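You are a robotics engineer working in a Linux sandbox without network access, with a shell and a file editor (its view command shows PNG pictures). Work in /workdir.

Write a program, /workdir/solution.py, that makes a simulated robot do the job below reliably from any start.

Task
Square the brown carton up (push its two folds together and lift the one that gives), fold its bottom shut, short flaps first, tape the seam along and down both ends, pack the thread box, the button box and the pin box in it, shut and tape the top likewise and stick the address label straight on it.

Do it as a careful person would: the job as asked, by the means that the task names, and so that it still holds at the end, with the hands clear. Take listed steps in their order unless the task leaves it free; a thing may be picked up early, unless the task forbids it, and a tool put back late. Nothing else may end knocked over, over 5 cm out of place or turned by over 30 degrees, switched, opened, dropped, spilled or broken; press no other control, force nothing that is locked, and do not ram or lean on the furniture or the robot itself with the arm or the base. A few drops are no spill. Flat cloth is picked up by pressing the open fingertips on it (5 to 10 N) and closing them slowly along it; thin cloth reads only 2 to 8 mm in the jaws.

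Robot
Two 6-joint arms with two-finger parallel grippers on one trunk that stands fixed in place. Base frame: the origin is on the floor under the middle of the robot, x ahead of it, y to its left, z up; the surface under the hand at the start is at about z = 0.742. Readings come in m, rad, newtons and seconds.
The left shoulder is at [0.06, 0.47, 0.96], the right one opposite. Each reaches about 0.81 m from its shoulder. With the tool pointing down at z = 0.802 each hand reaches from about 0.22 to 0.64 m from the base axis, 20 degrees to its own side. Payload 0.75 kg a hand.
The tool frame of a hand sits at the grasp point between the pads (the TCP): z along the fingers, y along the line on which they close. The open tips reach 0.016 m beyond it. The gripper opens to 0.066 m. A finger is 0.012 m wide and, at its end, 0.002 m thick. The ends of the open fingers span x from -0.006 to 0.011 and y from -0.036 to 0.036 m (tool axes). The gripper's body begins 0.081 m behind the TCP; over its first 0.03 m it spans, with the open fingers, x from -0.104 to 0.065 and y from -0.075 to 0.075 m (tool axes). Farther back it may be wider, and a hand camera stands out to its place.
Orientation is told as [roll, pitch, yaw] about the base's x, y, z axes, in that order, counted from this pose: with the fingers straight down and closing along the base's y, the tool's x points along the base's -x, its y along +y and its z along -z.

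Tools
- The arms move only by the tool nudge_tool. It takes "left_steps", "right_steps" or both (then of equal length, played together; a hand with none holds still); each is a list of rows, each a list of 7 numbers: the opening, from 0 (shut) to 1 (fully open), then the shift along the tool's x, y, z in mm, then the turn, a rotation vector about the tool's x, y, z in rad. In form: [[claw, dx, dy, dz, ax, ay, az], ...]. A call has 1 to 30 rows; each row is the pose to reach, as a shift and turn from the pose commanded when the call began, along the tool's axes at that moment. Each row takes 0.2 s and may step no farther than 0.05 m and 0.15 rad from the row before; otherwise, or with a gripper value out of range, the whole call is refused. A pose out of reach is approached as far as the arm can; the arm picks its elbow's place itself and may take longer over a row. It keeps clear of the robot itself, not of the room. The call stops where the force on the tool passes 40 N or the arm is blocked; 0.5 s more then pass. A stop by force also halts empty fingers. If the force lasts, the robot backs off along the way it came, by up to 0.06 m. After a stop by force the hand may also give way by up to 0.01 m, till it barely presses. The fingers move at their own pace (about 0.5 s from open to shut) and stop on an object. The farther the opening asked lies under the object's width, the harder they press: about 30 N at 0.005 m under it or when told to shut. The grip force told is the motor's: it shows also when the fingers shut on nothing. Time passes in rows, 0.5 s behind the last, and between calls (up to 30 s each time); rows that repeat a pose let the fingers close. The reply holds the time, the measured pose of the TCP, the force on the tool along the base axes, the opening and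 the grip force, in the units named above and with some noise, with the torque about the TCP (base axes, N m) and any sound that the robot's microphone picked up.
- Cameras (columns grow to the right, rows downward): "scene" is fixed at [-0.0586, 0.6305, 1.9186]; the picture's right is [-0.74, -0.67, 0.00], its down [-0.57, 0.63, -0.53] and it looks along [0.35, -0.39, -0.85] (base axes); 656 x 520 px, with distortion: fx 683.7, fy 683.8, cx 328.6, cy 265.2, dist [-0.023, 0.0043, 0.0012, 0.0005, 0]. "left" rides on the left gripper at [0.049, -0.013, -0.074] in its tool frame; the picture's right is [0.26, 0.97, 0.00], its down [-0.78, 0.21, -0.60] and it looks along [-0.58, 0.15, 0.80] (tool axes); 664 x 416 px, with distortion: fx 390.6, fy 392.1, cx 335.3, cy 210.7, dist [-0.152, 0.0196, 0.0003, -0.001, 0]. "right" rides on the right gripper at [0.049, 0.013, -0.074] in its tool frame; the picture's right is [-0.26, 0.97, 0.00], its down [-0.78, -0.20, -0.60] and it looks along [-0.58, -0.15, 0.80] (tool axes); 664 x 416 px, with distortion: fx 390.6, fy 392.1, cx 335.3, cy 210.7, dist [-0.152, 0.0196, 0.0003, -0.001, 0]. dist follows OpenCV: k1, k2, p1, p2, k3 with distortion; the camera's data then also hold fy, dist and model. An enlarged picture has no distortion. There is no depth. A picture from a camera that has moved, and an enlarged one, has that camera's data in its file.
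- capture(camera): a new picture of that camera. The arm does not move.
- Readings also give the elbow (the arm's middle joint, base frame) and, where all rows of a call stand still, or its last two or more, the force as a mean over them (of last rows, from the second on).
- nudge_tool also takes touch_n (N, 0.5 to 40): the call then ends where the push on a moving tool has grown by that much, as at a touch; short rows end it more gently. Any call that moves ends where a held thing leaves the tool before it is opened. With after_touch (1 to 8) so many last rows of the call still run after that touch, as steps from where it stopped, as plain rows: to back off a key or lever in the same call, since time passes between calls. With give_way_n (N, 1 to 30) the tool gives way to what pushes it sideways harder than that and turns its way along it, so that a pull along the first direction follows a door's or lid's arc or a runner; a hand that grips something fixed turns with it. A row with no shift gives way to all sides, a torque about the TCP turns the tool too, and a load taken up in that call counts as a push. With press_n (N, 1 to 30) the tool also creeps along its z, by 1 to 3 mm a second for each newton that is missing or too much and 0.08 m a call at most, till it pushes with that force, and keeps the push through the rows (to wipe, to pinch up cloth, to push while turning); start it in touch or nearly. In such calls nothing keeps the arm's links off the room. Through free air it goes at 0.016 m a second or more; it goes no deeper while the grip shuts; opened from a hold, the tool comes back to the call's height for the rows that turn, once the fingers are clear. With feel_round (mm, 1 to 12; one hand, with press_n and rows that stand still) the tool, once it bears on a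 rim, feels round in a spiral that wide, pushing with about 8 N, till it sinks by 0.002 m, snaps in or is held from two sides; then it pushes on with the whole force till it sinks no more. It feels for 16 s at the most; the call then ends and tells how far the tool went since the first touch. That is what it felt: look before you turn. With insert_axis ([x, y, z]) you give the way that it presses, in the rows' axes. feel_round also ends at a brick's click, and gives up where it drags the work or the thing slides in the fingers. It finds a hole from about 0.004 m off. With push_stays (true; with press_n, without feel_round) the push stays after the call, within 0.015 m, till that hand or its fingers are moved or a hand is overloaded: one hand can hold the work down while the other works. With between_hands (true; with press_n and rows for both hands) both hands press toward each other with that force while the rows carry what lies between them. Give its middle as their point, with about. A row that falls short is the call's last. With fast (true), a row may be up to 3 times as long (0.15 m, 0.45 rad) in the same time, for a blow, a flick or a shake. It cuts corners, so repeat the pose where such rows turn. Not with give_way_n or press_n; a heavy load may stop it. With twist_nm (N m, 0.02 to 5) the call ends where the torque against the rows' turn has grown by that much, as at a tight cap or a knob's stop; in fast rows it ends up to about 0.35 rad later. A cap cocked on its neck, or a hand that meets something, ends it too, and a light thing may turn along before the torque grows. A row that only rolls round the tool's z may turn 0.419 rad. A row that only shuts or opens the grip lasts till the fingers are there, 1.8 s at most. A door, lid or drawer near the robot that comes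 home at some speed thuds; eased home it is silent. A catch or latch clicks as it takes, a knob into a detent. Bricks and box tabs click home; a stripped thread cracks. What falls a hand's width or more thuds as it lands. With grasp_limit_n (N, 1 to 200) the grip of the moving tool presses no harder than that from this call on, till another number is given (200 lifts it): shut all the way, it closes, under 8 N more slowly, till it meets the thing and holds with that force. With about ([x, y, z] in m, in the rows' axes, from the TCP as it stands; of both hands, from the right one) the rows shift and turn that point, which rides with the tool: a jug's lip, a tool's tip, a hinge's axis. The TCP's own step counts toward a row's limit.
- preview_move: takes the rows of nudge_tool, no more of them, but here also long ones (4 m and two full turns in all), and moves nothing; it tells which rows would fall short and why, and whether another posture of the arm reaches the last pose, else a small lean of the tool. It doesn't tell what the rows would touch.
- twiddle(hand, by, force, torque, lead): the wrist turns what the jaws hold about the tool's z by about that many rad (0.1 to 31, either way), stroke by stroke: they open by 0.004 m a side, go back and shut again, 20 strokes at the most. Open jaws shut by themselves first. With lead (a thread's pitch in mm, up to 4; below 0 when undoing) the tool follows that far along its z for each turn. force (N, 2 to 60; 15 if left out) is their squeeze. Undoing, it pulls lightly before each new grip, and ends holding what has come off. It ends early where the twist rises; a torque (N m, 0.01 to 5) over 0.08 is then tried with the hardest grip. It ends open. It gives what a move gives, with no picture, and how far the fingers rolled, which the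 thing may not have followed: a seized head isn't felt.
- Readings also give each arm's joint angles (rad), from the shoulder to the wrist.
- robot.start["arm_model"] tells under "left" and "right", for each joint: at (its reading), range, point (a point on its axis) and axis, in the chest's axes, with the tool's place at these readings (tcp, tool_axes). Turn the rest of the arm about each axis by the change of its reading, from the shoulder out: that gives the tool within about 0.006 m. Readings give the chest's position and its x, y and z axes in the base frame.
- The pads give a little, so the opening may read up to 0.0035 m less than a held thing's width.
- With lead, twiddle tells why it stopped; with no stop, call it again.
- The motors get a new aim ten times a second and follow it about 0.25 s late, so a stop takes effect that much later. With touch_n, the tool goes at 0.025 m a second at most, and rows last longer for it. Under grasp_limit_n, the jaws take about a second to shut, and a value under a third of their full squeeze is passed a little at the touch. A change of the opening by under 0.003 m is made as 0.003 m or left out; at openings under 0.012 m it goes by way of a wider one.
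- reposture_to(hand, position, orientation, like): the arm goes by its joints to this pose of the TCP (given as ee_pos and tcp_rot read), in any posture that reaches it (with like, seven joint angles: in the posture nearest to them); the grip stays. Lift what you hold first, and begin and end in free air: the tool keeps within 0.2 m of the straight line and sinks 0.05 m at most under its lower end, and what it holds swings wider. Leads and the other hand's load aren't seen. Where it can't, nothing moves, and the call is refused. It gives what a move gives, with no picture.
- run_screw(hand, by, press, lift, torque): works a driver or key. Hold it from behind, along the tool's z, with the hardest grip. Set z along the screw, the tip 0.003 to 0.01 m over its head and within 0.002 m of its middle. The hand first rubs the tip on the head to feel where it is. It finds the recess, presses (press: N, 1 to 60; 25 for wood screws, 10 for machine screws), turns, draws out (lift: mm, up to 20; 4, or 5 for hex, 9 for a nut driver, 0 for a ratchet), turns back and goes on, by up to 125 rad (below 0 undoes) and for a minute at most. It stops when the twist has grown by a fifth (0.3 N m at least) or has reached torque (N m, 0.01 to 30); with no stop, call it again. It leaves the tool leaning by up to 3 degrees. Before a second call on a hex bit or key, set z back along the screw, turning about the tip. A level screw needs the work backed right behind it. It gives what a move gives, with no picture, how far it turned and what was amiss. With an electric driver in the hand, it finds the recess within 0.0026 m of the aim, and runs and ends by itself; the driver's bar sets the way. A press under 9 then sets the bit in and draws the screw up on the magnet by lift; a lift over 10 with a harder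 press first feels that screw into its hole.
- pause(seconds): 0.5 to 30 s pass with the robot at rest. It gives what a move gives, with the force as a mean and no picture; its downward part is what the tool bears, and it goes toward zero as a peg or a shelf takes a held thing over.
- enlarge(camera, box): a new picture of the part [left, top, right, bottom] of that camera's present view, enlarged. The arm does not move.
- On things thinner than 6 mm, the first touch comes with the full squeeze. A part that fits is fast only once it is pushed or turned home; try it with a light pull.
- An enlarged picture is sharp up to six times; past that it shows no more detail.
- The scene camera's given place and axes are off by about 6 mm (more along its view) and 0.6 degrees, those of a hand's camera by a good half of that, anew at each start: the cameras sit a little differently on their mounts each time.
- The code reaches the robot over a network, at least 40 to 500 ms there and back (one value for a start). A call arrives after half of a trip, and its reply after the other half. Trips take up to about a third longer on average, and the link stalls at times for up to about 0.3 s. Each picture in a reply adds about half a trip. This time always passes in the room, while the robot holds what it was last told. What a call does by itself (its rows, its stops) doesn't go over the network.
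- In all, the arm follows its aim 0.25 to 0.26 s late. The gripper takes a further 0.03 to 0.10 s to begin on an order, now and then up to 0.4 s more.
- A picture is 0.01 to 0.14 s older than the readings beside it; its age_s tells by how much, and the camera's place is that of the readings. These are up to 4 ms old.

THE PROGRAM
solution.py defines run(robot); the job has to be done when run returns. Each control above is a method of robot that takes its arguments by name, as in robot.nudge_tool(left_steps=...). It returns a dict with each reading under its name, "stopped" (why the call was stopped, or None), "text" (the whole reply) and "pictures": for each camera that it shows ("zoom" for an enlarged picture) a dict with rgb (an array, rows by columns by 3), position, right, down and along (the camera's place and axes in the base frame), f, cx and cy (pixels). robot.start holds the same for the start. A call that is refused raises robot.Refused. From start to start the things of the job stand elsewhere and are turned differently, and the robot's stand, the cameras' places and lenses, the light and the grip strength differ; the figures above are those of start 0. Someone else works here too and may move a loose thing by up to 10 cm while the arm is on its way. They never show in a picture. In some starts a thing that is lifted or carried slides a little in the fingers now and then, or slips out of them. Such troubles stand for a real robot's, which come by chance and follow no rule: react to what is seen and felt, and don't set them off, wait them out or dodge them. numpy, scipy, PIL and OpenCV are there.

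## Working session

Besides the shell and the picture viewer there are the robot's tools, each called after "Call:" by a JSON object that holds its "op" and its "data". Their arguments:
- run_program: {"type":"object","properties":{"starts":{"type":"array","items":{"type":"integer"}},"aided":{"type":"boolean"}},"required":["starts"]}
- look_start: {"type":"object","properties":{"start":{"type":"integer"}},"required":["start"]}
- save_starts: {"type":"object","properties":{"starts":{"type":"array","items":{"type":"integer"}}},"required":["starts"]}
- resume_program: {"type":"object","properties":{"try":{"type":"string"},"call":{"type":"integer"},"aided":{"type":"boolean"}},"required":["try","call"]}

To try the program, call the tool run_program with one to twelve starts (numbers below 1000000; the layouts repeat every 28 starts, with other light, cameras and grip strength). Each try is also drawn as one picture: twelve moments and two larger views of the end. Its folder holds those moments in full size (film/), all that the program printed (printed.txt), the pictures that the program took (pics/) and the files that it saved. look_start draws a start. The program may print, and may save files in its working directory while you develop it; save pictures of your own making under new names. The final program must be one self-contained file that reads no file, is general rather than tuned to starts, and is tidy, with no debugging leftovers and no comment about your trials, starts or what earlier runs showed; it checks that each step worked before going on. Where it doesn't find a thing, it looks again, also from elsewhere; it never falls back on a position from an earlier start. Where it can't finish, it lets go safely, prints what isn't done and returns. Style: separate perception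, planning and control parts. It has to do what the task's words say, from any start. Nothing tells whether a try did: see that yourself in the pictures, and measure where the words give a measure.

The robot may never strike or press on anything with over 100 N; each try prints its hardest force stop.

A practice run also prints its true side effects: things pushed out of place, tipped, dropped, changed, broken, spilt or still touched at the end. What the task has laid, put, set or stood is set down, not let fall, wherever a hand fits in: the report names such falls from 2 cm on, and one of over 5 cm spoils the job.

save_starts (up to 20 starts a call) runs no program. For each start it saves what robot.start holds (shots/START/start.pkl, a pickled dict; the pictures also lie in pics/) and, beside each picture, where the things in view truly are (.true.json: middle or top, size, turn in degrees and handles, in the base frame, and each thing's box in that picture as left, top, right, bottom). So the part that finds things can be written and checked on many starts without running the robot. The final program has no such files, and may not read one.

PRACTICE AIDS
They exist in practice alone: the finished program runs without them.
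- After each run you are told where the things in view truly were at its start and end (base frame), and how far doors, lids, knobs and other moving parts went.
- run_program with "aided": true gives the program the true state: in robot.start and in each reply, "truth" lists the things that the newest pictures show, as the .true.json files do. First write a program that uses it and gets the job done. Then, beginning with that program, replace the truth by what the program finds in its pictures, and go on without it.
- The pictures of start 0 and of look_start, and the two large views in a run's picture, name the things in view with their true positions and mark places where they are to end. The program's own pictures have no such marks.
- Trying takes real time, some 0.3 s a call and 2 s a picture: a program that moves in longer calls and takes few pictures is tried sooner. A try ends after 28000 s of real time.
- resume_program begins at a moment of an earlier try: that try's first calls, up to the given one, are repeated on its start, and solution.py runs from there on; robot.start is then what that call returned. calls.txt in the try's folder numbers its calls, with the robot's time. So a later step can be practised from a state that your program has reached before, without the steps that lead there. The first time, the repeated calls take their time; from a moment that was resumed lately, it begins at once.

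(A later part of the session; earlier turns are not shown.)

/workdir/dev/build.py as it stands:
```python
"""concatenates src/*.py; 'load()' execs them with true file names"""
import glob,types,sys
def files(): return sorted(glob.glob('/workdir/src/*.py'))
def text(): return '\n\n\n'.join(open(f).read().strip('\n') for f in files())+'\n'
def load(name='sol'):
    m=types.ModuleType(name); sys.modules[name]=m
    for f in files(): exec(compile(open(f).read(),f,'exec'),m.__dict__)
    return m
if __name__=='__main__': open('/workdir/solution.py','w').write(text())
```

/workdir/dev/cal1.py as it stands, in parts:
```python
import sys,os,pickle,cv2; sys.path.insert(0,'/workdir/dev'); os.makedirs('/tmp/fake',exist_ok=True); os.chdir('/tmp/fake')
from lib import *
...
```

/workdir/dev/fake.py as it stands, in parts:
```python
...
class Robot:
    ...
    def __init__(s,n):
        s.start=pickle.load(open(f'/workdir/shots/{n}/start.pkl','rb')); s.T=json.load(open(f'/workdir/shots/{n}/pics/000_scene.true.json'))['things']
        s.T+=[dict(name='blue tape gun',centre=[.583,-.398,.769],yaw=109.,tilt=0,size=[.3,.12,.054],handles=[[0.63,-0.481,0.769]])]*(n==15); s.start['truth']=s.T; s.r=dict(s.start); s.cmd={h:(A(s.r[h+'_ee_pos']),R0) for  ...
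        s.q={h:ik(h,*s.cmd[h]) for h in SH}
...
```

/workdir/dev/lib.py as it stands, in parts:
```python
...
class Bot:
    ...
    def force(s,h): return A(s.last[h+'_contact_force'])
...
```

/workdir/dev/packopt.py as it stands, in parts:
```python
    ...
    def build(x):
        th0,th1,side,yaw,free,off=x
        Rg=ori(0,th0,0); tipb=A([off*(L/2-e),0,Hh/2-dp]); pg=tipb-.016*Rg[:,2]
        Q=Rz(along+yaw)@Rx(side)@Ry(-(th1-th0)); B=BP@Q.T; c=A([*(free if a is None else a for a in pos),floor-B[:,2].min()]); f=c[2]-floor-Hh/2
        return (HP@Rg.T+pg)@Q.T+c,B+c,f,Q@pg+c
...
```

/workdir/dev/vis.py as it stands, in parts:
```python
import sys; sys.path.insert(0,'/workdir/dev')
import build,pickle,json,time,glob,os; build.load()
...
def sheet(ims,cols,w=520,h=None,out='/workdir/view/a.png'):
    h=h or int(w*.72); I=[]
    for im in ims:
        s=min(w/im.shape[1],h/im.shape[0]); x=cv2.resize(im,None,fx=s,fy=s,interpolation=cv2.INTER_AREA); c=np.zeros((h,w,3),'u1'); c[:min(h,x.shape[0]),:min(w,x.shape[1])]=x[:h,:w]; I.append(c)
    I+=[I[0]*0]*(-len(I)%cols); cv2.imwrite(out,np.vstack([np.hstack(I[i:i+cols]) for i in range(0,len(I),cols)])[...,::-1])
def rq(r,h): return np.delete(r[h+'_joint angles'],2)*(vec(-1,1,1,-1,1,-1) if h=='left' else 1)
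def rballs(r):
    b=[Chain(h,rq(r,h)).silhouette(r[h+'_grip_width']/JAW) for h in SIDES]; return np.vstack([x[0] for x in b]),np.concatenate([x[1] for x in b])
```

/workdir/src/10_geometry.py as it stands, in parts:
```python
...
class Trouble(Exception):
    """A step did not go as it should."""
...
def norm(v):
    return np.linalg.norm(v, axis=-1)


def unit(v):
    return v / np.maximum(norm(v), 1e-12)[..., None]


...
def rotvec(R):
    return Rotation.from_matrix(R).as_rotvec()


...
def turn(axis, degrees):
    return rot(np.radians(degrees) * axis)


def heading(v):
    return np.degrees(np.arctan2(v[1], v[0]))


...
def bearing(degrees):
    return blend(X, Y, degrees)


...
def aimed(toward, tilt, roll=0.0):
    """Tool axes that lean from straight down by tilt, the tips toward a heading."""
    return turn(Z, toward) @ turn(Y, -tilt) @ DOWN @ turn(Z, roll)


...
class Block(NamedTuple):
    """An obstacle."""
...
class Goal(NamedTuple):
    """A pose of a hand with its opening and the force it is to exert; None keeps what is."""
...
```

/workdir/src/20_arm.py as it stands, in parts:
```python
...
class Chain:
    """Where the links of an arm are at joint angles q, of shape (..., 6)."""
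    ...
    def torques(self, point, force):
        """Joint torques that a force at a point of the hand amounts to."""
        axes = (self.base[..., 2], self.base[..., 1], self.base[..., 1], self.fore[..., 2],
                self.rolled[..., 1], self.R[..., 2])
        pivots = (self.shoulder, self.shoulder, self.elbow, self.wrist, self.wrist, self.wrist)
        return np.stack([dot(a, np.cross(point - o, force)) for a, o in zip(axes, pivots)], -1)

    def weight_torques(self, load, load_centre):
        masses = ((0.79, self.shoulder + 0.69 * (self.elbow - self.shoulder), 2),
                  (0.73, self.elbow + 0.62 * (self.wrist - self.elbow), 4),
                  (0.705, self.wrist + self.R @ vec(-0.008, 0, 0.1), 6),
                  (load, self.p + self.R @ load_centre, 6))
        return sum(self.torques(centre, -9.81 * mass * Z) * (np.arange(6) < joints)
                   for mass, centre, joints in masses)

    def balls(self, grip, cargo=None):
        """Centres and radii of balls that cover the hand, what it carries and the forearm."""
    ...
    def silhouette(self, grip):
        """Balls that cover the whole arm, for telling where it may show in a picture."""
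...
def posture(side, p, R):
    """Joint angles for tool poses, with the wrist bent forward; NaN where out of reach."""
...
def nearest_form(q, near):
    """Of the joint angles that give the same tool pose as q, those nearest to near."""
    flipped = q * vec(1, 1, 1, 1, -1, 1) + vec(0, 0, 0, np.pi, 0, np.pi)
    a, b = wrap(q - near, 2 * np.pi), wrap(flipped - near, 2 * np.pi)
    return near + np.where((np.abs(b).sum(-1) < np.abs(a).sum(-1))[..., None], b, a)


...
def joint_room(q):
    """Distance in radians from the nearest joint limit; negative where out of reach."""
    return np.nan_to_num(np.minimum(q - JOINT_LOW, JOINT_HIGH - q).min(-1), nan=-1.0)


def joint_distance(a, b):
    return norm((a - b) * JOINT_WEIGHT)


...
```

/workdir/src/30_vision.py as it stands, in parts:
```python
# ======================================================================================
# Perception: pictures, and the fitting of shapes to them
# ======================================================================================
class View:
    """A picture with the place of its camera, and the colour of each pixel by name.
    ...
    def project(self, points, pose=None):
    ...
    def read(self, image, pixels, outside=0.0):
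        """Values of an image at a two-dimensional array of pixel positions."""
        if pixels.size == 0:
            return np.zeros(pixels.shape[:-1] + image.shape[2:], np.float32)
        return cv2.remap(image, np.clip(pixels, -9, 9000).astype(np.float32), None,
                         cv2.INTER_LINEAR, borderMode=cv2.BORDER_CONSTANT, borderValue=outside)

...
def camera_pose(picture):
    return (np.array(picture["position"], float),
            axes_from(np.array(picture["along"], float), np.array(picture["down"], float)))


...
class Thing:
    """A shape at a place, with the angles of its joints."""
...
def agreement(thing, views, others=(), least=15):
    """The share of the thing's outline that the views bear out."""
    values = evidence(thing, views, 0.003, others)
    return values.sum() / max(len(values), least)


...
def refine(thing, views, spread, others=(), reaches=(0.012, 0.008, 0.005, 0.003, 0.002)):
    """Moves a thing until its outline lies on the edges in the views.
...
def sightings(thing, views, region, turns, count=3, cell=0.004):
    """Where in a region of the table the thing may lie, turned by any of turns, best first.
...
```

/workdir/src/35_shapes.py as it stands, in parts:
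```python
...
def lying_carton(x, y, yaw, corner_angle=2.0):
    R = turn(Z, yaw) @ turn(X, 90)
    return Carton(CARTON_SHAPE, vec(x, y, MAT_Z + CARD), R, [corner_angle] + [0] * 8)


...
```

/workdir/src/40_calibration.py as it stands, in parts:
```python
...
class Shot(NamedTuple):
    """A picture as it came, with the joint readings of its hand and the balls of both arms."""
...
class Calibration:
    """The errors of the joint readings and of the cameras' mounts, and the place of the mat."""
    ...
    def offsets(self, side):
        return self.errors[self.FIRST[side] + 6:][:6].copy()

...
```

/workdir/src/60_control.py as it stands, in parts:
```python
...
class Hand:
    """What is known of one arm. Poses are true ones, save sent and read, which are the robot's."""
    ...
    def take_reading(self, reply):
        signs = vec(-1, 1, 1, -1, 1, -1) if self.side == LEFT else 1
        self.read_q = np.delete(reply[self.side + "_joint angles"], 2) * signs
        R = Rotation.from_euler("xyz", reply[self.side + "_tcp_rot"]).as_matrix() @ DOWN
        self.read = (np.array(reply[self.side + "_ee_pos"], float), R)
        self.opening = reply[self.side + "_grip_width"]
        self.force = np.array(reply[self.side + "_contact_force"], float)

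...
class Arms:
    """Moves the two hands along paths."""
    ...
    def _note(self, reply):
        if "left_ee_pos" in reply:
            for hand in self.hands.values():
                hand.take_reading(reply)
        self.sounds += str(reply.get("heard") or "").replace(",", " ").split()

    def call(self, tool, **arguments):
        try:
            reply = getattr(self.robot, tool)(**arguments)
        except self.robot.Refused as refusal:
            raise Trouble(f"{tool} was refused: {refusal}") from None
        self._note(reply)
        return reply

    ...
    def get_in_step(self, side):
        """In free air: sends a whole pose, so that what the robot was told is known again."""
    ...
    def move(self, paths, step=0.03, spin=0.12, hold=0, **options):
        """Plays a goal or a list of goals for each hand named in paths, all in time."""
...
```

View /workdir/view/a.png

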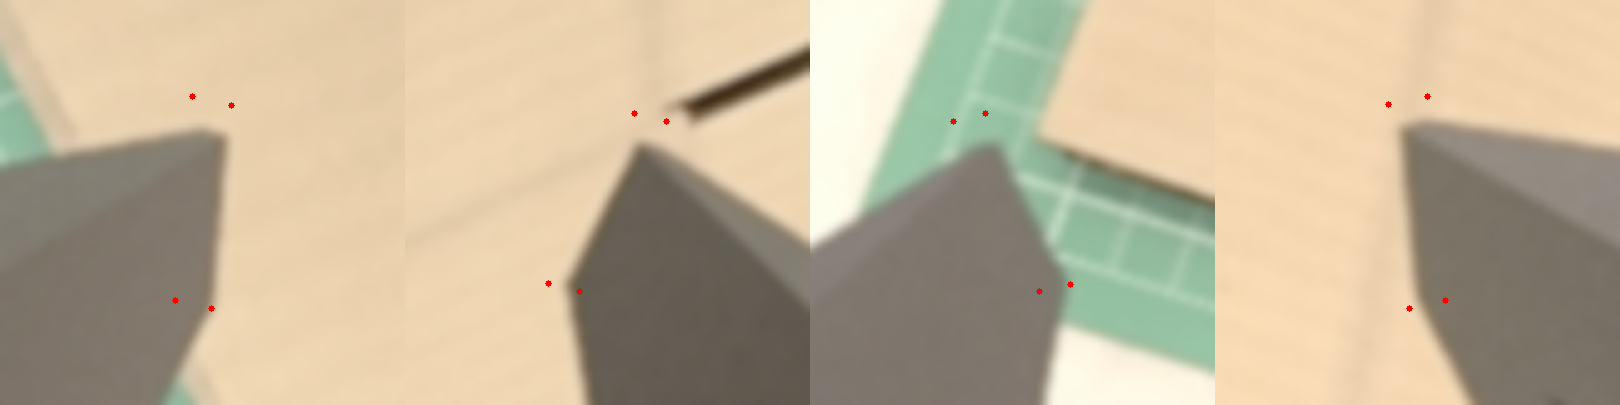

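```bash
cd /workdir/src && cat > 50_planning.py <<'E'
# ======================================================================================
# Planning: free ways and places to look from
# ======================================================================================

TABLE = Block(vec(0.7, 0, TABLE_Z - 0.2), vec(0.5, 1.2, 0.2))
STAND = Block(vec(-0.022, 0, 0.633), vec(0.2, 0.7, 0.2))
CLUTTER = Block(vec(0.7, 0, TABLE_Z), vec(0.5, 0.7, 0.08))


def backdrop(x, y=0.1):
    """The leaning poster, taken to stand anywhere beyond x."""
    axes = turn(Y, 25)
    return Block(vec(x, y, TABLE_Z) + axes @ vec(0.2, 0, 0.18), vec(0.2, 0.33, 0.2), axes)


class Obstacles:
    """Blocks, and the balls of the other arm."""

    def __init__(self, blocks, balls=None):
        self.centres, self.halves, self.axes = (np.array(column) for column in zip(*blocks))
        self.balls = balls

    def gap(self, centres, radii):
        """The least distance from each set of balls, of shape (..., balls, 3)."""
        local = centres @ np.hstack(self.axes) - np.einsum("bi,bij->bj", self.centres,
                                                           self.axes).ravel()
        beyond = np.abs(local.reshape(*centres.shape[:-1], -1, 3)) - self.halves
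        outside = np.maximum(beyond, 0)
        gaps = (np.sqrt(dot(outside, outside)) + np.minimum(beyond.max(-1), 0)).min(-1)
        gap = (gaps - radii).min(-1)
        if self.balls is not None:
            gap = np.minimum(gap, gap_between((centres, radii), self.balls))
        return np.nan_to_num(gap, nan=-1.0)


def gap_between(a, b):
    squares = (dot(a[0], a[0])[..., None] + dot(b[0], b[0])[..., None, :]
               - 2 * a[0] @ np.swapaxes(b[0], -1, -2))
    return (np.sqrt(np.maximum(squares, 0)) - a[1][:, None] - b[1]).min((-1, -2))


def blocked_share(eyes, targets, balls):
    """The share of the targets that the balls hide from each eye."""
    rays = targets - eyes[..., None, :]
    centres = balls[0] - eyes[..., None, :]
    along = unit(rays) @ np.swapaxes(centres, -1, -2)
    aside = dot(centres, centres)[..., None, :] - along ** 2
    return ((aside < balls[1] ** 2) & (along > 0) & (along < norm(rays)[..., None])).any(-1).mean(-1)


def around(point, radius):
    return point + radius * np.array([ZERO, X, -X, Y, -Y, 0.6 * Z, 0.5 * (X + Y), 0.5 * (X - Y),
                                      -0.5 * (X + Y), 0.5 * (Y - X)])


def plan_route(hand, goal, obstacles, room=0.025):
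    """Goals that take the hand from where it is to the goal, round the obstacles."""
    side, start = hand.side, hand.aimed_q
    end = posture(side, goal.p, goal.R)
    if joint_room(end) < 0:
        raise Trouble(f"the {side} hand cannot reach {goal.p.round(3)}")
    grip = hand.aim.grip if goal.grip is None else goal.grip

    def gaps(q):
        return obstacles.gap(*Chain(side, q).balls(max(grip, hand.aim.grip), hand.cargo))

    at_start, at_end = gaps(np.array([start, end])) - 0.002

    def free(a, b):
        q = np.linspace(a, b, int(joint_distance(a, b) / 0.012) + 2)
        need = np.minimum(at_start + 0.15 * joint_distance(q, start),
                          at_end + 0.15 * joint_distance(q, end))
        if hand.upright is not None and (Chain(side, q).R @ hand.upright)[:, 2].min() < -0.25:
            return False
        return (gaps(q) >= np.minimum(need, room)).all()

    corners = [start, end] if free(start, end) else search_way(start, end, free)
    if corners is None:
        raise Trouble(f"the {side} hand finds no free way to {goal.p.round(3)}")
    q = np.vstack([np.linspace(a, b, int(max(joint_distance(a, b) / 0.03,
                                             np.abs(a - b).max() / 0.12)) + 2)[1:]
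                   for a, b in zip(corners, corners[1:])])
    chain = Chain(side, q)
    return [Goal(p, R, grip, ZERO) for p, R in zip(chain.p, chain.R)]


def search_way(start, end, free):
    """Grows a tree from either end until they meet, then cuts the corners of the way."""
    random = np.random.default_rng(0)
    low, high = JOINT_LOW + 0.08, JOINT_HIGH - 0.06
    low[2], low[4] = 0.3, 0.2
    trees = [[[start]], [[end]]]
    for attempt in range(2500):
        mine, theirs = trees[attempt % 2], trees[1 - attempt % 2]
        q = start + (end - start) * random.random()
        q = np.clip(q + random.normal(size=6) * (0.06 + attempt / 4000) / JOINT_WEIGHT, low, high)
        branch = mine[joint_distance(np.array([b[-1] for b in mine]), q).argmin()]
        q = branch[-1] + (q - branch[-1]) * min(1, 0.12 / joint_distance(q, branch[-1]))
        if not free(branch[-1], q):
            continue
        mine.append(branch + [q])
        facing = theirs[joint_distance(np.array([b[-1] for b in theirs]), q).argmin()]
        if free(q, facing[-1]):
            way = (mine[-1] + facing[::-1])[::-1 if attempt % 2 else 1]
            break
    else:
        return None
    for attempt in range(40):
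        i, j = np.sort(random.integers(0, len(way) - 1, 2))
        a = way[i] + (way[i + 1] - way[i]) * random.random() * (attempt % 2)
        b = way[j + 1] + (way[j] - way[j + 1]) * random.random() * (attempt % 2)
        if i < j and free(a, b):
            way = way[:i + 1] + [a, b] * (attempt % 2) + way[j + 1:]
    return way


def easy(q):
    """Whether postures are well within the joints' limits and away from a straight wrist."""
    return (joint_room(q) > 0.12) & (q[..., 2] > 0.4) & (q[..., 4] > 0.3)


def camera_postures(hand, targets, directions, distances, obstacles, random):
    """Free postures in which the hand's camera sees a target over the fingertips."""
    x = unit(np.cross(directions, random.normal(size=directions.shape)))
    camera = np.stack([x, np.cross(directions, x), directions], -1) @ turn(X, -5)
    R = camera @ CAMERA_AXES[hand.side].T
    eyes = targets - distances[:, None] * directions
    q = posture(hand.side, eyes - R @ CAMERA_PLACE[hand.side], R)
    usable = np.flatnonzero(easy(q))
    usable = usable[obstacles.gap(*Chain(hand.side, q[usable]).balls(1.0, hand.cargo)) > 0.03]
    if not len(usable):
        raise Trouble(f"the {hand.side} camera has no place to look from")
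    return q[usable], eyes[usable], usable


def posture_goal(side, q, grip=None):
    chain = Chain(side, q)
    return Goal(chain.p, chain.R, grip)


def plan_look(hand, targets, direction, distance, obstacles, scene_eye):
    """A goal from which the hand's camera sees the targets, roughly along a direction."""
    random = np.random.default_rng(0)
    directions = unit(unit(direction) + random.normal(size=(1500, 3)) * 0.3)
    factors = random.uniform(0.8, 1.4, len(directions))
    q, eyes, used = camera_postures(hand, targets.mean(0), directions, distance * factors,
                                    obstacles, random)
    cost = (joint_distance(q, hand.aimed_q) + 1.2 * norm(directions[used] - unit(direction))
            + 0.7 * np.abs(factors[used] - 1) + blocked_share(eyes, targets, obstacles.balls)
            + 0.6 * blocked_share(scene_eye, targets, Chain(hand.side, q).silhouette(1.0)))
    return posture_goal(hand.side, q[cost.argmin()], 1.0 if hand.cargo is None else None)


def plan_rest(hand, targets, obstacles, scene_eye):
    """A goal to the side of the work from which the arm hides little of the targets."""
    sign = 1 if hand.side == LEFT else -1
    poses = [(SHOULDER[hand.side] + out * bearing(sign * angle) + up * Z, aimed(sign * angle, tilt))
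             for angle in (0, 15, 30, 45, 60) for out, up, tilt in ((0.24, 0.04, 10), (0.33, 0.1, 30))]
    q = posture(hand.side, *map(np.array, zip(*poses)))
    chain = Chain(hand.side, q)
    cost = (blocked_share(scene_eye, targets, chain.silhouette(1.0)) + 0.02 * np.abs(q[:, 0])
            + 9 * ~easy(q) + 9 * (obstacles.gap(*chain.balls(1.0, hand.cargo)) < 0.03))
    return posture_goal(hand.side, q[cost.argmin()])


def plan_calibration(hand, mat, obstacles, count, seed):
    """Goals from which the camera sees the mat in postures that tell the arm's errors apart."""
    random = np.random.default_rng(seed)
    directions = unit(random.normal(size=(1200, 3)) * vec(0.45, 0.45, 0) - Z)
    targets = mat.p + random.normal(size=directions.shape) * vec(0.02, 0.03, 0)
    q = camera_postures(hand, targets, directions, random.uniform(0.27, 0.4, len(targets)),
                        obstacles, random)[0]
    chain = Chain(hand.side, q)
    levers = np.stack([chain.torques(mat.p, force) for force in LEVEL], 1)
    turns = np.stack([chain.torques(mat.p + a, b) - chain.torques(mat.p, b)
                      for a, b in ((X, Y), (Y, Z), (Z, X))], 1)
    mount = np.concatenate([chain.R, np.zeros_like(chain.R)], 1)
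    shift = np.broadcast_to(np.eye(6)[:, [0, 1, 3]], mount.shape)
    slopes = np.concatenate([np.concatenate([levers, 0.2 * turns], 1), 0.2 * mount, shift], 2)
    gains = np.swapaxes(slopes, 1, 2) @ slopes
    known, chosen = 1e-3 * np.eye(12), []
    for _ in range(count):
        merit = np.linalg.slogdet(known + gains)[1]
        merit[chosen] = -np.inf
        chosen.append(merit.argmax())
        known = known + gains[chosen[-1]]
    goals, here = [], hand.aimed_q
    while chosen:
        here = q[chosen.pop(joint_distance(q[chosen], here).argmin())]
        goals.append(posture_goal(hand.side, here, 1.0))
    return goals
E
cat > 70_workplace.py <<'E'
class Workplace:
    """The arms, the cameras and what is known of the things on the table."""

    def __init__(self, robot):
        self.arms = Arms(robot)
        self.scene = {k: v for k, v in robot.start["pictures"]["scene"].items()}
        self.scene_eye = camera_pose(self.scene)[0]
        self.calibration = None
        self.things = {}
        self.fixtures = {"table": TABLE, "stand": STAND, "clutter": CLUTTER,
                         "poster": backdrop(0.56)}

    def blocks(self, skip=()):
        return ([block for name, block in self.fixtures.items() if name not in skip]
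                + [block for name, thing in self.things.items() if name not in skip
                   for block in thing.blocks()])

    def obstacles(self, side, skip=()):
        other = self.arms[OTHER[side]]
        return Obstacles(self.blocks(skip),
                         Chain(other.side, other.q).balls(other.aim.grip, other.cargo))

    def travel(self, side, goal, skip=(), room=0.025):
        self.arms.get_in_step(side)
        route = plan_route(self.arms[side], goal, self.obstacles(side, skip), room)
        self.arms.move({side: route}, step=0.04, spin=0.14)

    def rest(self, side, targets):
        self.travel(side, plan_rest(self.arms[side], targets, self.obstacles(side), self.scene_eye))

    def shoot(self, camera, box=None):
        if box is None:
            picture = self.arms.call("capture", camera=camera)["pictures"][camera]
        else:
            picture = self.arms.call("enlarge", camera=camera, box=box)["pictures"]["zoom"]
        centres, radii = zip(*(Chain(side, self.arms[side].q).silhouette(
            self.arms[side].opening / JAW) for side in SIDES))
        q = None if camera == "scene" else self.arms[camera].read_q
        return Shot(camera, picture, q, (np.vstack(centres), np.concatenate(radii)))

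    def shoot_closely(self, point, radius):
        """An enlarged picture of the scene camera round a point, or the whole if that is off it."""
        position, axes = camera_pose(self.scene)
        x, y, depth = (point - position) @ axes
        centre = self.scene["f"] * vec(x, y) / depth + (self.scene["cx"], self.scene["cy"])
        half = max(self.scene["f"] * radius / depth, 45) * vec(1.2, 1)
        size = self.scene["rgb"].shape[1::-1]
        low, high = np.clip(centre - half, 0, size), np.clip(centre + half, 0, size)
        if (high - low).min() < 40:
            return self.shoot("scene")
        return self.shoot("scene", [int(v) for v in (*low, *high)])

    def view(self, camera):
        return self.calibration.view(self.shoot(camera))

    def close_view(self, point, radius):
        return self.calibration.view(self.shoot_closely(point, radius))

    def look(self, side, point, radius, direction, distance=0.27):
        """Takes the hand's camera to a place from which it sees round a point; gives its view."""
        self.travel(side, plan_look(self.arms[side], around(point, radius), direction, distance,
                                    self.obstacles(side), self.scene_eye))
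        return self.view(side)
E
cat > 80_survey.py <<'E'
# ======================================================================================
# The job
# ======================================================================================

MIDDLE = vec(0.43, 0.03, MAT_Z)
WHOLE_TABLE = (0.2, 0.75, -0.6, 0.65)


def calibrate(place):
    """Finds the mat, and from pictures of it the errors of both arms and all cameras."""
    for side in SIDES:
        place.rest(side, around(MIDDLE, 0.2))
    shots = [place.shoot("scene")]
    view = View(shots[0].picture, shots[0].balls)
    mat = sightings(Thing(MAT_SHAPE, MIDDLE, LEVEL), [view], WHOLE_TABLE, (-8, 0, 8))[0]
    mat = refine(mat, [view], (0.02, 0.02, 0, 0, 0, 5))
    place.fixtures["poster"] = backdrop(mat.p[0] + 0.17)
    shots.append(place.shoot_closely(mat.p, 0.24))
    for attempt in range(3):
        for side in SIDES:
            for goal in plan_calibration(place.arms[side], mat, place.obstacles(side), 8, attempt):
                place.travel(side, goal)
                shots.append(place.shoot(side))
            place.rest(side, around(mat.p, 0.2))
        calibration = Calibration(mat)
        cameras = [shot.camera for shot in calibration.fit(shots)]
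        if min(map(cameras.count, SIDES)) >= 6 and "scene" in cameras:
            break
        mat = calibration.mat
    else:
        raise Trouble("the pictures of the mat do not agree with one another")
    place.calibration = calibration
    for side in SIDES:
        place.arms.calibrate(side, calibration.offsets(side))
    place.things["mat"] = calibration.mat
E
cat > /workdir/dev/harness.py <<'E'
"""dev wrapper: logs, stores every shot with truth, checkpoints. solution.py: from harness import *; def run(robot): play(robot,[steps],ckpt)"""
import sys,os,io,pickle,time,traceback; sys.path.insert(0,'/workdir/dev')
import build; sol=build.load()
from sol import *
np.set_printoptions(precision=4,suppress=True,linewidth=220)
LOG=None; G=dict(n=0,truth={},t0=time.time(),place=None)
def log(*a):
    global LOG
    LOG=LOG or open('log.txt','a',buffering=1); print(f"[{G['n']}]",*a,file=LOG)
sol.print=log
def shapes():
    d={k:v for k,v in vars(sol).items() if isinstance(v,Shape)}; d.update(BOX_SHAPES); return d
def dump(o,f):
    ids={id(v):k for k,v in shapes().items()}
    class P(pickle.Pickler):
        def persistent_id(s,x): return 'robot' if isinstance(x,Proxy) else ids.get(id(x)) if isinstance(x,Shape) else None
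    P(f).dump(o)
def undump(f,robot=None):
    class U(pickle.Unpickler):
        def persistent_load(s,k): return robot if k=='robot' else shapes()[k]
    return U(f).load()
class Proxy:
    def __init__(s,r): s.r=r; s.start=r.start; s.Refused=r.Refused; G['truth']={t['name']:t for t in r.start.get('truth',[])}
    def __getattr__(s,name):
        if name.startswith('__'): raise AttributeError(name)
        def f(**k):
            try: r=getattr(s.r,name)(**k)
            except s.Refused as e: log('REFUSED',name,str(e)[:150]); raise
            G['n']+=1; G['last']=r
            if r.get('pictures'): G['seen']={t['name']:t for t in r.get('truth',[])}; G['truth'].update(G['seen'])
            if r.get('stopped') or 'out of reach' in r.get('text',''): log('!!',r.get('stopped') or [l for l in r['text'].split('\n') if 'out of reach' in l][0][:170])
            if r.get('heard'): log('heard',r['heard'])
            return r
        return f
_shoot=Workplace.shoot
def shoot(s,camera,box=None):
    sh=_shoot(s,camera,box); pic=dict(sh.picture); pic['rgb']=cv2.imencode('.png',pic['rgb'])[1]
    with open('shots.pkl','ab') as f: dump(dict(n=G['n'],shot=sh._replace(picture=pic),truth=G.get('seen',{}),things=dict(s.things),hands={h:s.arms[h].pose for h in SIDES}),f)
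    return sh
Workplace.shoot=shoot
def load_shots(run):
    out=[]; f=open(f'/workdir/runs/{run}/shots.pkl','rb')
    while True:
        try: d=undump(f)
        except EOFError: return out
        out.append(d)
def decoded(d): return d['shot']._replace(picture=dict(d['shot'].picture,rgb=cv2.imdecode(d['shot'].picture['rgb'],1)))
def save(place,name):
    with open(name+'.pkl','wb') as f: dump((G['n'],G['truth'],place),f)
    log('CKPT',name,f"t={G.get('last',{}).get('time_s',0):.0f} real={time.time()-G['t0']:.0f}")
def restore(path,robot=None):
    G['n'],G['truth'],place=undump(open(f'/workdir/runs/{path}.pkl','rb'),robot); return place
def show(place,tag='',*hs):
    o=tag
    for h in hs or SIDES:
        H=place.arms[h]; p,R=H.pose; o+=f" |{h[0]} {(p*1000).round().astype(int)} e{np.round((p-H.aim.p)*1000).astype(int)} r{np.round(np.degrees(rotvec(R@H.aim.R.T))).astype(int)} F{H.force.round().astype(int)} g{H.opening*1000:.0f}"
    log(o)
def play(robot,steps,ckpt=None):
    r=Proxy(robot); place=restore(ckpt,r) if ckpt else Workplace(r); G['place']=place
    if ckpt: place.arms._note(robot.start)
    for i,s in enumerate(steps):
        try: s(place)
        except Trouble as e: log('TROUBLE',s.__name__,e,[f'{f.name}:{f.lineno}' for f in traceback.extract_tb(e.__traceback__)][1:]); save(place,'trouble'); return
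        except Exception: log(traceback.format_exc()[-1200:]); return
        save(place,s.__name__)
E
cat > /workdir/solution.py <<'E'
import sys; sys.path.insert(0,'/workdir/dev')
from harness import *
def collect(p):
    c=p.calibration; log((c.errors*1000).round().astype(int),c.mat.p,heading(c.mat.R[:,0]))
    for pt in (vec(.45,.4,.75),vec(.48,-.3,.77)): p.close_view(pt,.25)
    for x in (.36,.56): p.look(LEFT,vec(x,.38,.75),.15,vec(.3,0,-1),.33)
    for x in (.38,.57): p.look(RIGHT,vec(x,-.3,.78),.15,vec(.3,0,-1),.3)
    T=G['truth']
    if 'blue tape gun' in T:
        t=T['blue tape gun']; g=vec(*t['centre'])+.04*bearing(t['yaw'])
        for d in (vec(0,0,-1),vec(1,0,-1),vec(0,1,-.8)): p.look(RIGHT,g,.12,d,.24)
def run(robot): play(robot,[calibrate,collect])
E
cat > /workdir/dev/fake2.py <<'E'
"""dry run with kinematics only: python3 dev/fake2.py START"""
import sys,os,pickle,json,runpy,shutil
shutil.rmtree('/tmp/fake',True); os.makedirs('/tmp/fake'); os.chdir('/tmp/fake'); sys.path.insert(0,'/workdir/dev')
from harness import *
import harness
class Robot:
    class Refused(Exception): pass
    def __init__(s,n):
        s.start=pickle.load(open(f'/workdir/shots/{n}/start.pkl','rb')); s.start['truth']=json.load(open(f'/workdir/shots/{n}/pics/000_scene.true.json'))['things']; s.r=dict(s.start); s.cmd={}; s.q={}
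        for h in SIDES: H=Hand(h); H.take_reading(s.start); s.cmd[h]=H.read; s.q[h]=H.read_q
    def _set(s,h,g=None):
        q=nearest_form(posture(h,*s.cmd[h]),s.q[h])
        if np.isnan(q).any(): return
        s.q[h]=q; q=q+Chain(h,q).weight_torques(0,ZERO)/JOINT_STIFFNESS; c=Chain(h,q)
        s.r[h+'_ee_pos']=c.p; s.r[h+'_tcp_rot']=Rotation.from_matrix(c.R@DOWN).as_euler('xyz'); s.r[h+'_joint angles']=np.insert(q*(vec(-1,1,1,-1,1,-1) if h=='left' else 1),2,0)
        if g is not None: s.r[h+'_grip_width']=.066*g
    def _out(s): return dict(s.r,text='',stopped=None,pictures={})
    def nudge_tool(s,left_steps=None,right_steps=None,**k):
        for h,rows in (('left',left_steps),('right',right_steps)):
            if rows:
                assert len(rows)<=30; p,R=s.cmd[h]
                for w in rows:
                    n=(p+R@vec(*w[1:4])/1000,R@rot(w[4:])); assert norm(n[0]-s.cmd[h][0])<.05 and norm(rotvec(n[1].T@s.cmd[h][1]))<.15 and 0<=w[0]<=1; s.cmd[h]=n; s._set(h,w[0])
        return s._out()
    def reposture_to(s,hand,position,orientation,**k): s.cmd[hand]=(vec(*position),Rotation.from_euler('xyz',orientation).as_matrix()@DOWN); s._set(hand); return s._out()
    def pause(s,**k): return s._out()
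    def capture(s,camera): return dict(s._out(),pictures=s.start['pictures'])
    def enlarge(s,camera,box): return dict(s._out(),pictures={'zoom':s.start['pictures'][camera]})
if __name__=='__main__':
    _f=Calibration.fit
    def fit(s,shots): _f(s,shots); s.errors*=0; return shots
    Calibration.fit=fit
    runpy.run_path('/workdir/solution.py')['run'](Robot(int(sys.argv[1]) if len(sys.argv)>1 else 15)); print(open('log.txt').read())
E
cd /workdir; df -h . | tail -1; du -sh runs; time python3 dev/fake2.py 0; python3 dev/fake2.py 13
```

```text
/dev/vda        252G  2.3G   79G   3% /
691M	runs
[51] CKPT calibrate t=0 real=2
[51] [0 0 0 0 0 0 0 0 0 0 0 0 0 0 0 0 0 0 0 0 0 0 0 0 0 0 0 0 0 0 0 0 0] [0.4301 0.0258 0.742 ] -0.14862196747433604
[67] CKPT collect t=0 real=2

[58] CKPT calibrate t=0 real=2
[58] [0 0 0 0 0 0 0 0 0 0 0 0 0 0 0 0 0 0 0 0 0 0 0 0 0 0 0 0 0 0 0 0 0] [0.4187 0.1131 0.742 ] -0.6592854769578651
[68] CKPT collect t=0 real=2

real	0m3.099s
user	0m3.203s
sys	0m0.416s
```

Call:
{"op": "run_program", "data": {"starts": [0,1,10,26], "aided": true}}

```text
start 0: the program ran to its end; ended at 150 s after 67 calls; force stops 0; side effects: none; picture: runs/059_start0/film.png
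truly, at the start (base frame, m): brown carton middle [0.413, 0.12, 0.744], turned -90.0 degrees; thread box middle [0.337, 0.288, 0.758], turned 83.0 degrees; brown carton inside top [0.371, 0.12, 0.815], turned -90.0 degrees; button box middle [0.541, 0.365, 0.756], turned -105.0 degrees; pin box middle [0.332, 0.458, 0.753], turned 19.0 degrees; address label middle [0.343, -0.24, 0.815], turned -90.0 degrees; brown carton back bottom flap middle [0.329, -0.02, 0.753], turned to 0.0 degrees (shut 90.0, open 0.0); brown carton back wall middle [0.413, -0.02, 0.753], turned to 178.0 degrees (shut 90.0, open 0.0); brown carton back top flap middle [0.497, -0.02, 0.753], turned to 0.0 degrees (shut 90.0, open 0.0); brown carton front bottom flap middle [0.329, 0.12, 0.744], turned to 0.0 degrees (shut 90.0, open 0.0); brown carton left bottom flap middle [0.333, 0.15, 0.75], turned to 0.0 degrees (shut 90.0, open 0.0); brown carton left wall middle [0.413, 0.15, 0.75], turned to 2.0 degrees (shut 90.0, open 0.0); label feeder middle [0.376, -0.24, 0.777], turned -90.0 degrees; brown carton front top flap middle [0.497, 0.12, 0.744], turned to 0.0 degrees (shut 90.0, open 0.0); brown carton left top flap middle [0.493, 0.15, 0.75], turned to 0.0 degrees (shut 90.0, open 0.0); blue tape gun middle [0.552, -0.306, 0.769], turned 93.0 degrees
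truly, at the end (base frame, m): brown carton middle [0.413, 0.12, 0.744], turned -90.0 degrees; thread box middle [0.337, 0.288, 0.758], turned 83.0 degrees; brown carton inside top [0.371, 0.12, 0.815], turned -90.0 degrees; button box middle [0.541, 0.365, 0.756], turned -105.0 degrees; pin box middle [0.332, 0.458, 0.753], turned 19.0 degrees; address label middle [0.343, -0.24, 0.815], turned -90.0 degrees; blue tape gun middle [0.552, -0.306, 0.769], turned 93.0 degrees; label feeder middle [0.376, -0.24, 0.777], turned -90.0 degrees; brown carton left top flap middle [0.493, 0.15, 0.75], turned to 0.0 degrees (shut 90.0, open 0.0); brown carton left wall middle [0.413, 0.15, 0.75], turned to 2.0 degrees (shut 90.0, open 0.0); brown carton front top flap middle [0.497, 0.12, 0.744], turned to 0.0 degrees (shut 90.0, open 0.0); brown carton left bottom flap middle [0.333, 0.15, 0.75], turned to 0.0 degrees (shut 90.0, open 0.0); brown carton right top flap middle [0.493, -0.05, 0.746], turned to -0.0 degrees (shut 90.0, open 0.0); cuff block middle [0.635, -0.72, 0.753], turned -8.0 degrees; brown carton right wall middle [0.413, -0.05, 0.746], turned to 2.0 degrees (shut 90.0, open 0.0); brown carton front bottom flap middle [0.329, 0.12, 0.744], turned to 0.0 degrees (shut 90.0, open 0.0)
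truly, parts that move: brown carton back bottom flap turns from 90 (shut) to 0 (open) degrees: 0 at the start, 0 to 0 on the way, 0 at the end; brown carton back wall turns from 90 (shut) to 0 (open) degrees: 178 at the start, 178 to 178 on the way, 178 at the end; brown carton back top flap turns from 90 (shut) to 0 (open) degrees: 0 at the start, 0 to 0 on the way, 0 at the end; brown carton front bottom flap turns from 90 (shut) to 0 (open) degrees: 0 at the start, 0 to 0 on the way, 0 at the end; brown carton left bottom flap turns from 90 (shut) to 0 (open) degrees: 0 at the start, 0 to 0 on the way, 0 at the end; brown carton left wall turns from 90 (shut) to 0 (open) degrees: 2 at the start, 2 to 2 on the way, 2 at the end; brown carton front top flap turns from 90 (shut) to 0 (open) degrees: 0 at the start, 0 to 0 on the way, 0 at the end; brown carton left top flap turns from 90 (shut) to 0 (open) degrees: 0 at the start, 0 to 0 on the way, 0 at the end

start 1: the program ran to its end; ended at 180 s after 67 calls; force stops 0; side effects: none; picture: runs/059_start1/film.png
truly, at the start (base frame, m): brown carton middle [0.384, 0.123, 0.744], turned -104.0 degrees; thread box middle [0.326, 0.539, 0.757], turned 128.0 degrees; brown carton inside top [0.343, 0.133, 0.815], turned -104.0 degrees; button box middle [0.416, 0.38, 0.756], turned -155.0 degrees; pin box middle [0.549, 0.357, 0.753], turned -104.0 degrees; address label middle [0.345, -0.204, 0.815], turned -103.0 degrees; brown carton back bottom flap middle [0.27, 0.007, 0.753], turned to 0.0 degrees (shut 90.0, open 0.0); brown carton back wall middle [0.351, -0.013, 0.753], turned to 178.0 degrees (shut 90.0, open 0.0); brown carton front bottom flap middle [0.303, 0.143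, 0.744], turned to 0.0 degrees (shut 90.0, open 0.0); brown carton left bottom flap middle [0.314, 0.171, 0.75], turned to 0.0 degrees (shut 90.0, open 0.0); brown carton left wall middle [0.391, 0.152, 0.75], turned to 2.0 degrees (shut 90.0, open 0.0); brown carton back top flap middle [0.433, -0.033, 0.753], turned to 0.0 degrees (shut 90.0, open 0.0); brown carton front top flap middle [0.466, 0.103, 0.744], turned to 0.0 degrees (shut 90.0, open 0.0); brown carton left top flap middle [0.469, 0.133, 0.75], turned to 0.0 degrees (shut 90.0, open 0.0); label feeder middle [0.377, -0.211, 0.777], turned -103.0 degrees; blue tape gun middle [0.557, -0.272, 0.769], turned 83.0 degrees
truly, at the end (base frame, m): brown carton middle [0.384, 0.123, 0.744], turned -104.0 degrees; thread box middle [0.326, 0.539, 0.757], turned 128.0 degrees; brown carton inside top [0.343, 0.133, 0.815], turned -104.0 degrees; button box middle [0.416, 0.38, 0.756], turned -155.0 degrees; pin box middle [0.549, 0.357, 0.753], turned -104.0 degrees; address label middle [0.345, -0.204, 0.815], turned -103.0 degrees; blue tape gun middle [0.557, -0.272, 0.769], turned 83.0 degrees; label feeder middle [0.377, -0.211, 0.777], turned -103.0 degrees; brown carton left wall middle [0.391, 0.152, 0.75], turned to 2.0 degrees (shut 90.0, open 0.0); brown carton right top flap middle [0.422, -0.061, 0.746], turned to -0.0 degrees (shut 90.0, open 0.0); brown carton left top flap middle [0.469, 0.133, 0.75], turned to 0.0 degrees (shut 90.0, open 0.0); brown carton left bottom flap middle [0.314, 0.171, 0.75], turned to 0.0 degrees (shut 90.0, open 0.0); cuff block middle [0.635, -0.67, 0.753], turned -8.0 degrees; brown carton back top flap middle [0.433, -0.033, 0.753], turned to 0.0 degrees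 (shut 90.0, open 0.0); brown carton front top flap middle [0.466, 0.103, 0.744], turned to 0.0 degrees (shut 90.0, open 0.0); brown carton front bottom flap middle [0.303, 0.143, 0.744], turned to 0.0 degrees (shut 90.0, open 0.0)
truly, parts that move: brown carton back bottom flap turns from 90 (shut) to 0 (open) degrees: 0 at the start, 0 to 0 on the way, 0 at the end; brown carton back wall turns from 90 (shut) to 0 (open) degrees: 178 at the start, 178 to 178 on the way, 178 at the end; brown carton front bottom flap turns from 90 (shut) to 0 (open) degrees: 0 at the start, 0 to 0 on the way, 0 at the end; brown carton left bottom flap turns from 90 (shut) to 0 (open) degrees: 0 at the start, 0 to 0 on the way, 0 at the end; brown carton left wall turns from 90 (shut) to 0 (open) degrees: 2 at the start, 2 to 2 on the way, 2 at the end; brown carton back top flap turns from 90 (shut) to 0 (open) degrees: 0 at the start, 0 to 0 on the way, 0 at the end; brown carton front top flap turns from 90 (shut) to 0 (open) degrees: 0 at the start, 0 to 0 on the way, 0 at the end; brown carton left top flap turns from 90 (shut) to 0 (open) degrees: 0 at the start, 0 to 0 on the way, 0 at the end

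start 10: the program ran to its end; ended at 148 s after 68 calls; force stops 0; side effects: none; picture: runs/059_start10/film.png
truly, at the start (base frame, m): brown carton middle [0.368, 0.141, 0.744], turned -18.0 degrees; thread box middle [0.389, 0.375, 0.757], turned 1.0 degrees; brown carton inside top [0.355, 0.101, 0.815], turned -18.0 degrees; button box middle [0.543, 0.376, 0.756], turned -103.0 degrees; pin box middle [0.304, 0.492, 0.753], turned -93.0 degrees; address label middle [0.306, -0.234, 0.815], turned -88.0 degrees; brown carton left top flap middle [0.363, 0.227, 0.75], turned to 0.0 degrees (shut 90.0, open 0.0); brown carton left bottom flap middle [0.315, 0.074, 0.75], turned to 0.0 degrees (shut 90.0, open 0.0); brown carton front bottom flap middle [0.343, 0.062, 0.744], turned to 0.0 degrees (shut 90.0, open 0.0); brown carton front top flap middle [0.393, 0.221, 0.744], turned to 0.0 degrees (shut 90.0, open 0.0); brown carton left wall middle [0.339, 0.151, 0.75], turned to 2.0 degrees (shut 90.0, open 0.0); label feeder middle [0.339, -0.233, 0.777], turned -88.0 degrees; brown carton back bottom flap middle [0.476, 0.019, 0.753], turned to 0.0 degrees (shut 90.0, open 0.0); brown carton back wall middle [0.501, 0.099, 0.753], turned to 178.0 degrees (shut 90.0, open 0.0); brown carton back top flap middle [0.527, 0.179, 0.753], turned to 0.0 degrees (shut 90.0, open 0.0); brown carton right top flap middle [0.554, 0.166, 0.746], turned to -0.0 degrees (shut 90.0, open 0.0)
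truly, at the end (base frame, m): brown carton middle [0.368, 0.141, 0.744], turned -18.0 degrees; thread box middle [0.389, 0.375, 0.757], turned 1.0 degrees; brown carton inside top [0.355, 0.101, 0.815], turned -18.0 degrees; button box middle [0.543, 0.376, 0.756], turned -103.0 degrees; pin box middle [0.304, 0.492, 0.753], turned -93.0 degrees; address label middle [0.306, -0.234, 0.815], turned -88.0 degrees; blue tape gun middle [0.584, -0.266, 0.769], turned 93.0 degrees; label feeder middle [0.339, -0.233, 0.777], turned -88.0 degrees; brown carton left top flap middle [0.363, 0.227, 0.75], turned to 0.0 degrees (shut 90.0, open 0.0); brown carton front top flap middle [0.393, 0.221, 0.744], turned to 0.0 degrees (shut 90.0, open 0.0); brown carton back top flap middle [0.527, 0.179, 0.753], turned to 0.0 degrees (shut 90.0, open 0.0); brown carton right top flap middle [0.554, 0.166, 0.746], turned to -0.0 degrees (shut 90.0, open 0.0); brown carton left wall middle [0.339, 0.151, 0.75], turned to 2.0 degrees (shut 90.0, open 0.0); brown carton back wall middle [0.501, 0.099, 0.753], turned to 178.0 degrees (shut 90.0, open 0.0); brown carton right bottom flap middle [0.506, 0.014, 0.746], turned to -0.0 degrees (shut 90.0, open 0.0); brown carton right wall middle [0.53, 0.09, 0.746], turned to 2.0 degrees (shut 90.0, open 0.0)
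truly, parts that move: brown carton left top flap turns from 90 (shut) to 0 (open) degrees: 0 at the start, 0 to 0 on the way, 0 at the end; brown carton left bottom flap turns from 90 (shut) to 0 (open) degrees: 0 at the start, 0 to 0 on the way, 0 at the end; brown carton front bottom flap turns from 90 (shut) to 0 (open) degrees: 0 at the start, 0 to 0 on the way, 0 at the end; brown carton front top flap turns from 90 (shut) to 0 (open) degrees: 0 at the start, 0 to 0 on the way, 0 at the end; brown carton left wall turns from 90 (shut) to 0 (open) degrees: 2 at the start, 2 to 2 on the way, 2 at the end; brown carton back bottom flap turns from 90 (shut) to 0 (open) degrees: 0 at the start, 0 to 0 on the way, 0 at the end; brown carton back wall turns from 90 (shut) to 0 (open) degrees: 178 at the start, 178 to 178 on the way, 178 at the end; brown carton back top flap turns from 90 (shut) to 0 (open) degrees: 0 at the start, 0 to 0 on the way, 0 at the end

start 26: the program ran to its end; ended at 187 s after 73 calls; force stops 0; side effects: none; picture: runs/059_start26/film.png
truly, at the start (base frame, m): brown carton middle [0.439, 0.052, 0.744], turned -75.0 degrees; thread box middle [0.347, 0.295, 0.757], turned 9.0 degrees; brown carton inside top [0.398, 0.041, 0.815], turned -75.0 degrees; button box middle [0.552, 0.342, 0.756], turned 33.0 degrees; pin box middle [0.47, 0.237, 0.753], turned -168.0 degrees; address label middle [0.322, -0.307, 0.815], turned -102.0 degrees; brown carton back bottom flap middle [0.394, -0.105, 0.753], turned to 0.0 degrees (shut 90.0, open 0.0); brown carton front bottom flap middle [0.358, 0.03, 0.744], turned to 0.0 degrees (shut 90.0, open 0.0); brown carton left bottom flap middle [0.354, 0.061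, 0.75], turned to 0.0 degrees (shut 90.0, open 0.0); brown carton right bottom flap middle [0.406, -0.133, 0.746], turned to -0.0 degrees (shut 90.0, open 0.0); brown carton back wall middle [0.475, -0.083, 0.753], turned to 178.0 degrees (shut 90.0, open 0.0); brown carton left wall middle [0.431, 0.081, 0.75], turned to 2.0 degrees (shut 90.0, open 0.0); brown carton right wall middle [0.483, -0.112, 0.746], turned to 2.0 degrees (shut 90.0, open 0.0); label feeder middle [0.354, -0.314, 0.777], turned -102.0 degrees; brown carton left top flap middle [0.508, 0.102, 0.75], turned to 0.0 degrees (shut 90.0, open 0.0); brown carton back top flap middle [0.556, -0.061, 0.753], turned to 0.0 degrees (shut 90.0, open 0.0)
truly, at the end (base frame, m): brown carton middle [0.439, 0.052, 0.744], turned -75.0 degrees; thread box middle [0.347, 0.295, 0.757], turned 9.0 degrees; brown carton inside top [0.398, 0.041, 0.815], turned -75.0 degrees; button box middle [0.552, 0.342, 0.756], turned 33.0 degrees; pin box middle [0.47, 0.237, 0.753], turned -168.0 degrees; address label middle [0.322, -0.307, 0.815], turned -102.0 degrees; blue tape gun middle [0.541, -0.384, 0.769], turned 76.0 degrees; label feeder middle [0.354, -0.314, 0.777], turned -102.0 degrees; brown carton left top flap middle [0.508, 0.102, 0.75], turned to 0.0 degrees (shut 90.0, open 0.0); brown carton left wall middle [0.431, 0.081, 0.75], turned to 2.0 degrees (shut 90.0, open 0.0); brown carton front top flap middle [0.52, 0.074, 0.744], turned to 0.0 degrees (shut 90.0, open 0.0); brown carton right bottom flap middle [0.406, -0.133, 0.746], turned to -0.0 degrees (shut 90.0, open 0.0); brown carton left bottom flap middle [0.354, 0.061, 0.75], turned to 0.0 degrees (shut 90.0, open 0.0); brown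 carton right wall middle [0.483, -0.112, 0.746], turned to 2.0 degrees (shut 90.0, open 0.0); brown carton right top flap middle [0.56, -0.091, 0.746], turned to -0.0 degrees (shut 90.0, open 0.0); brown carton front bottom flap middle [0.358, 0.03, 0.744], turned to 0.0 degrees (shut 90.0, open 0.0)
truly, parts that move: brown carton back bottom flap turns from 90 (shut) to 0 (open) degrees: 0 at the start, 0 to 0 on the way, 0 at the end; brown carton front bottom flap turns from 90 (shut) to 0 (open) degrees: 0 at the start, 0 to 0 on the way, 0 at the end; brown carton left bottom flap turns from 90 (shut) to 0 (open) degrees: 0 at the start, 0 to 0 on the way, 0 at the end; brown carton right bottom flap turns from 90 (shut) to 0 (open) degrees: -0 at the start, -0 to -0 on the way, -0 at the end; brown carton back wall turns from 90 (shut) to 0 (open) degrees: 178 at the start, 178 to 178 on the way, 178 at the end; brown carton left wall turns from 90 (shut) to 0 (open) degrees: 2 at the start, 2 to 2 on the way, 2 at the end; brown carton right wall turns from 90 (shut) to 0 (open) degrees: 2 at the start, 2 to 2 on the way, 2 at the end; brown carton left top flap turns from 90 (shut) to 0 (open) degrees: 0 at the start, 0 to 0 on the way, 0 at the end
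```

```bash
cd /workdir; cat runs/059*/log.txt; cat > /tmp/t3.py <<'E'
import sys; sys.path.insert(0,'/workdir/dev')
from harness import *
from vis import draw,sheet
ims=[]
def rect(v,O,a,b,w,h,res):
    i,j=np.meshgrid(np.arange(-w,w,res),np.arange(h,-h,-res)); im=v.read(v.rgb,v.project(O+i[...,None]*a+j[...,None]*b)).astype('u1')
    for t in range(-20,21):
        x=int(round((t*.01+w)/res)); y=int(round((h-t*.01)/res)); col=(255,0,0) if t==0 else (0,0,0) if t%5==0 else (110,110,110)
        if 0<=x<im.shape[1]: im[::3,x]=col
        if 0<=y<im.shape[0]: im[y,::3]=col
    return im
for n in (0,1,10,26):
    run=f'059_start{n}'; p=restore(run+'/collect'); S=load_shots(run); T=G['truth']; V=[p.calibration.view(decoded(d)) for d in S]; mat=p.things['mat']
    t=T['brown carton']; c=refine(lying_carton(*t['centre'][:2],t['yaw']),V[1:18],[.02,.02,0,0,0,5]+[0]*9); print(n,(c.p-t['centre'])*1000,heading(c.u)-t['yaw'],agreement(c,V[1:18]))
    if n==0:
        t=T['blue tape gun']; O=vec(*t['centre'])+(c.p-T['brown carton']['centre'])*vec(1,1,0); g=bearing(t['yaw']); O[2]=.796
        ims+=[rect(V[-3],O,g,np.cross(Z,g),.17,.08,.0004)]; O[2]=.742; ims+=[rect(V[-3],O,g,np.cross(Z,g),.17,.08,.0004)]
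        ims+=[V[i].rgb.astype('u1') for i in (-2,-1)]
sheet(ims,2,850,460)
E
python3 /tmp/t3.py
```

```text
[51] CKPT calibrate t=126 real=72
[51] [ -3  -1  -5   8  -1   0  20   3  -7 -87   2  15  -2   0   2  -3   0   0  -8   0   0   7  26 -28   4   1  10 -15   1   0 -19  21  -1] [0.4112 0.0467 0.742 ] -0.21308607957813402
[67] CKPT collect t=0 real=94
[51] CKPT calibrate t=150 real=88
[51] [ -1  -2   0   4   0   0   5   2  -1  -3   7  30   1   3   1  -1   6   5   1  -2  -6  22  -8  89  -6   3   3 -10 -14   3   4  26  -1] [0.4125 0.1014 0.742 ] 0.19842960336634316
[67] CKPT collect t=0 real=116
[52] CKPT calibrate t=125 real=72
[52] [ -3   2   4  -5   4   4  -1   1  -1 -12 -27  33  -5  -1   8  -1  -4  -2 -26  -7   4  63   0  30  -3  -2   8   8   9  -2  -2 -14  -5] [0.3677 0.0996 0.742 ] -0.21753822435028553
[68] CKPT collect t=0 real=95
[55] CKPT calibrate t=148 real=86
[55] [  4   2   4   4   2   1  -7  12  -2  48  34  -4   2   1   3  -1  -1  -2 -15  -3  -7  72  25 -30  -4  -2   0   0  -3   1  -5   6  -1] [0.4081 0.0052 0.742 ] 0.21740198261576016
[73] CKPT collect t=0 real=120
0 [-1.3305 -2.4447  1.4   ] -0.15648039633771305 0.9105436
1 [0.1201 2.5243 1.4   ] 0.4995192700324509 0.88239557
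10 [4.603  0.5422 1.4   ] 0.21577889399265615 0.8065777
26 [-5.2488  6.7699  1.4   ] 0.3177558202391566 0.8349952
```

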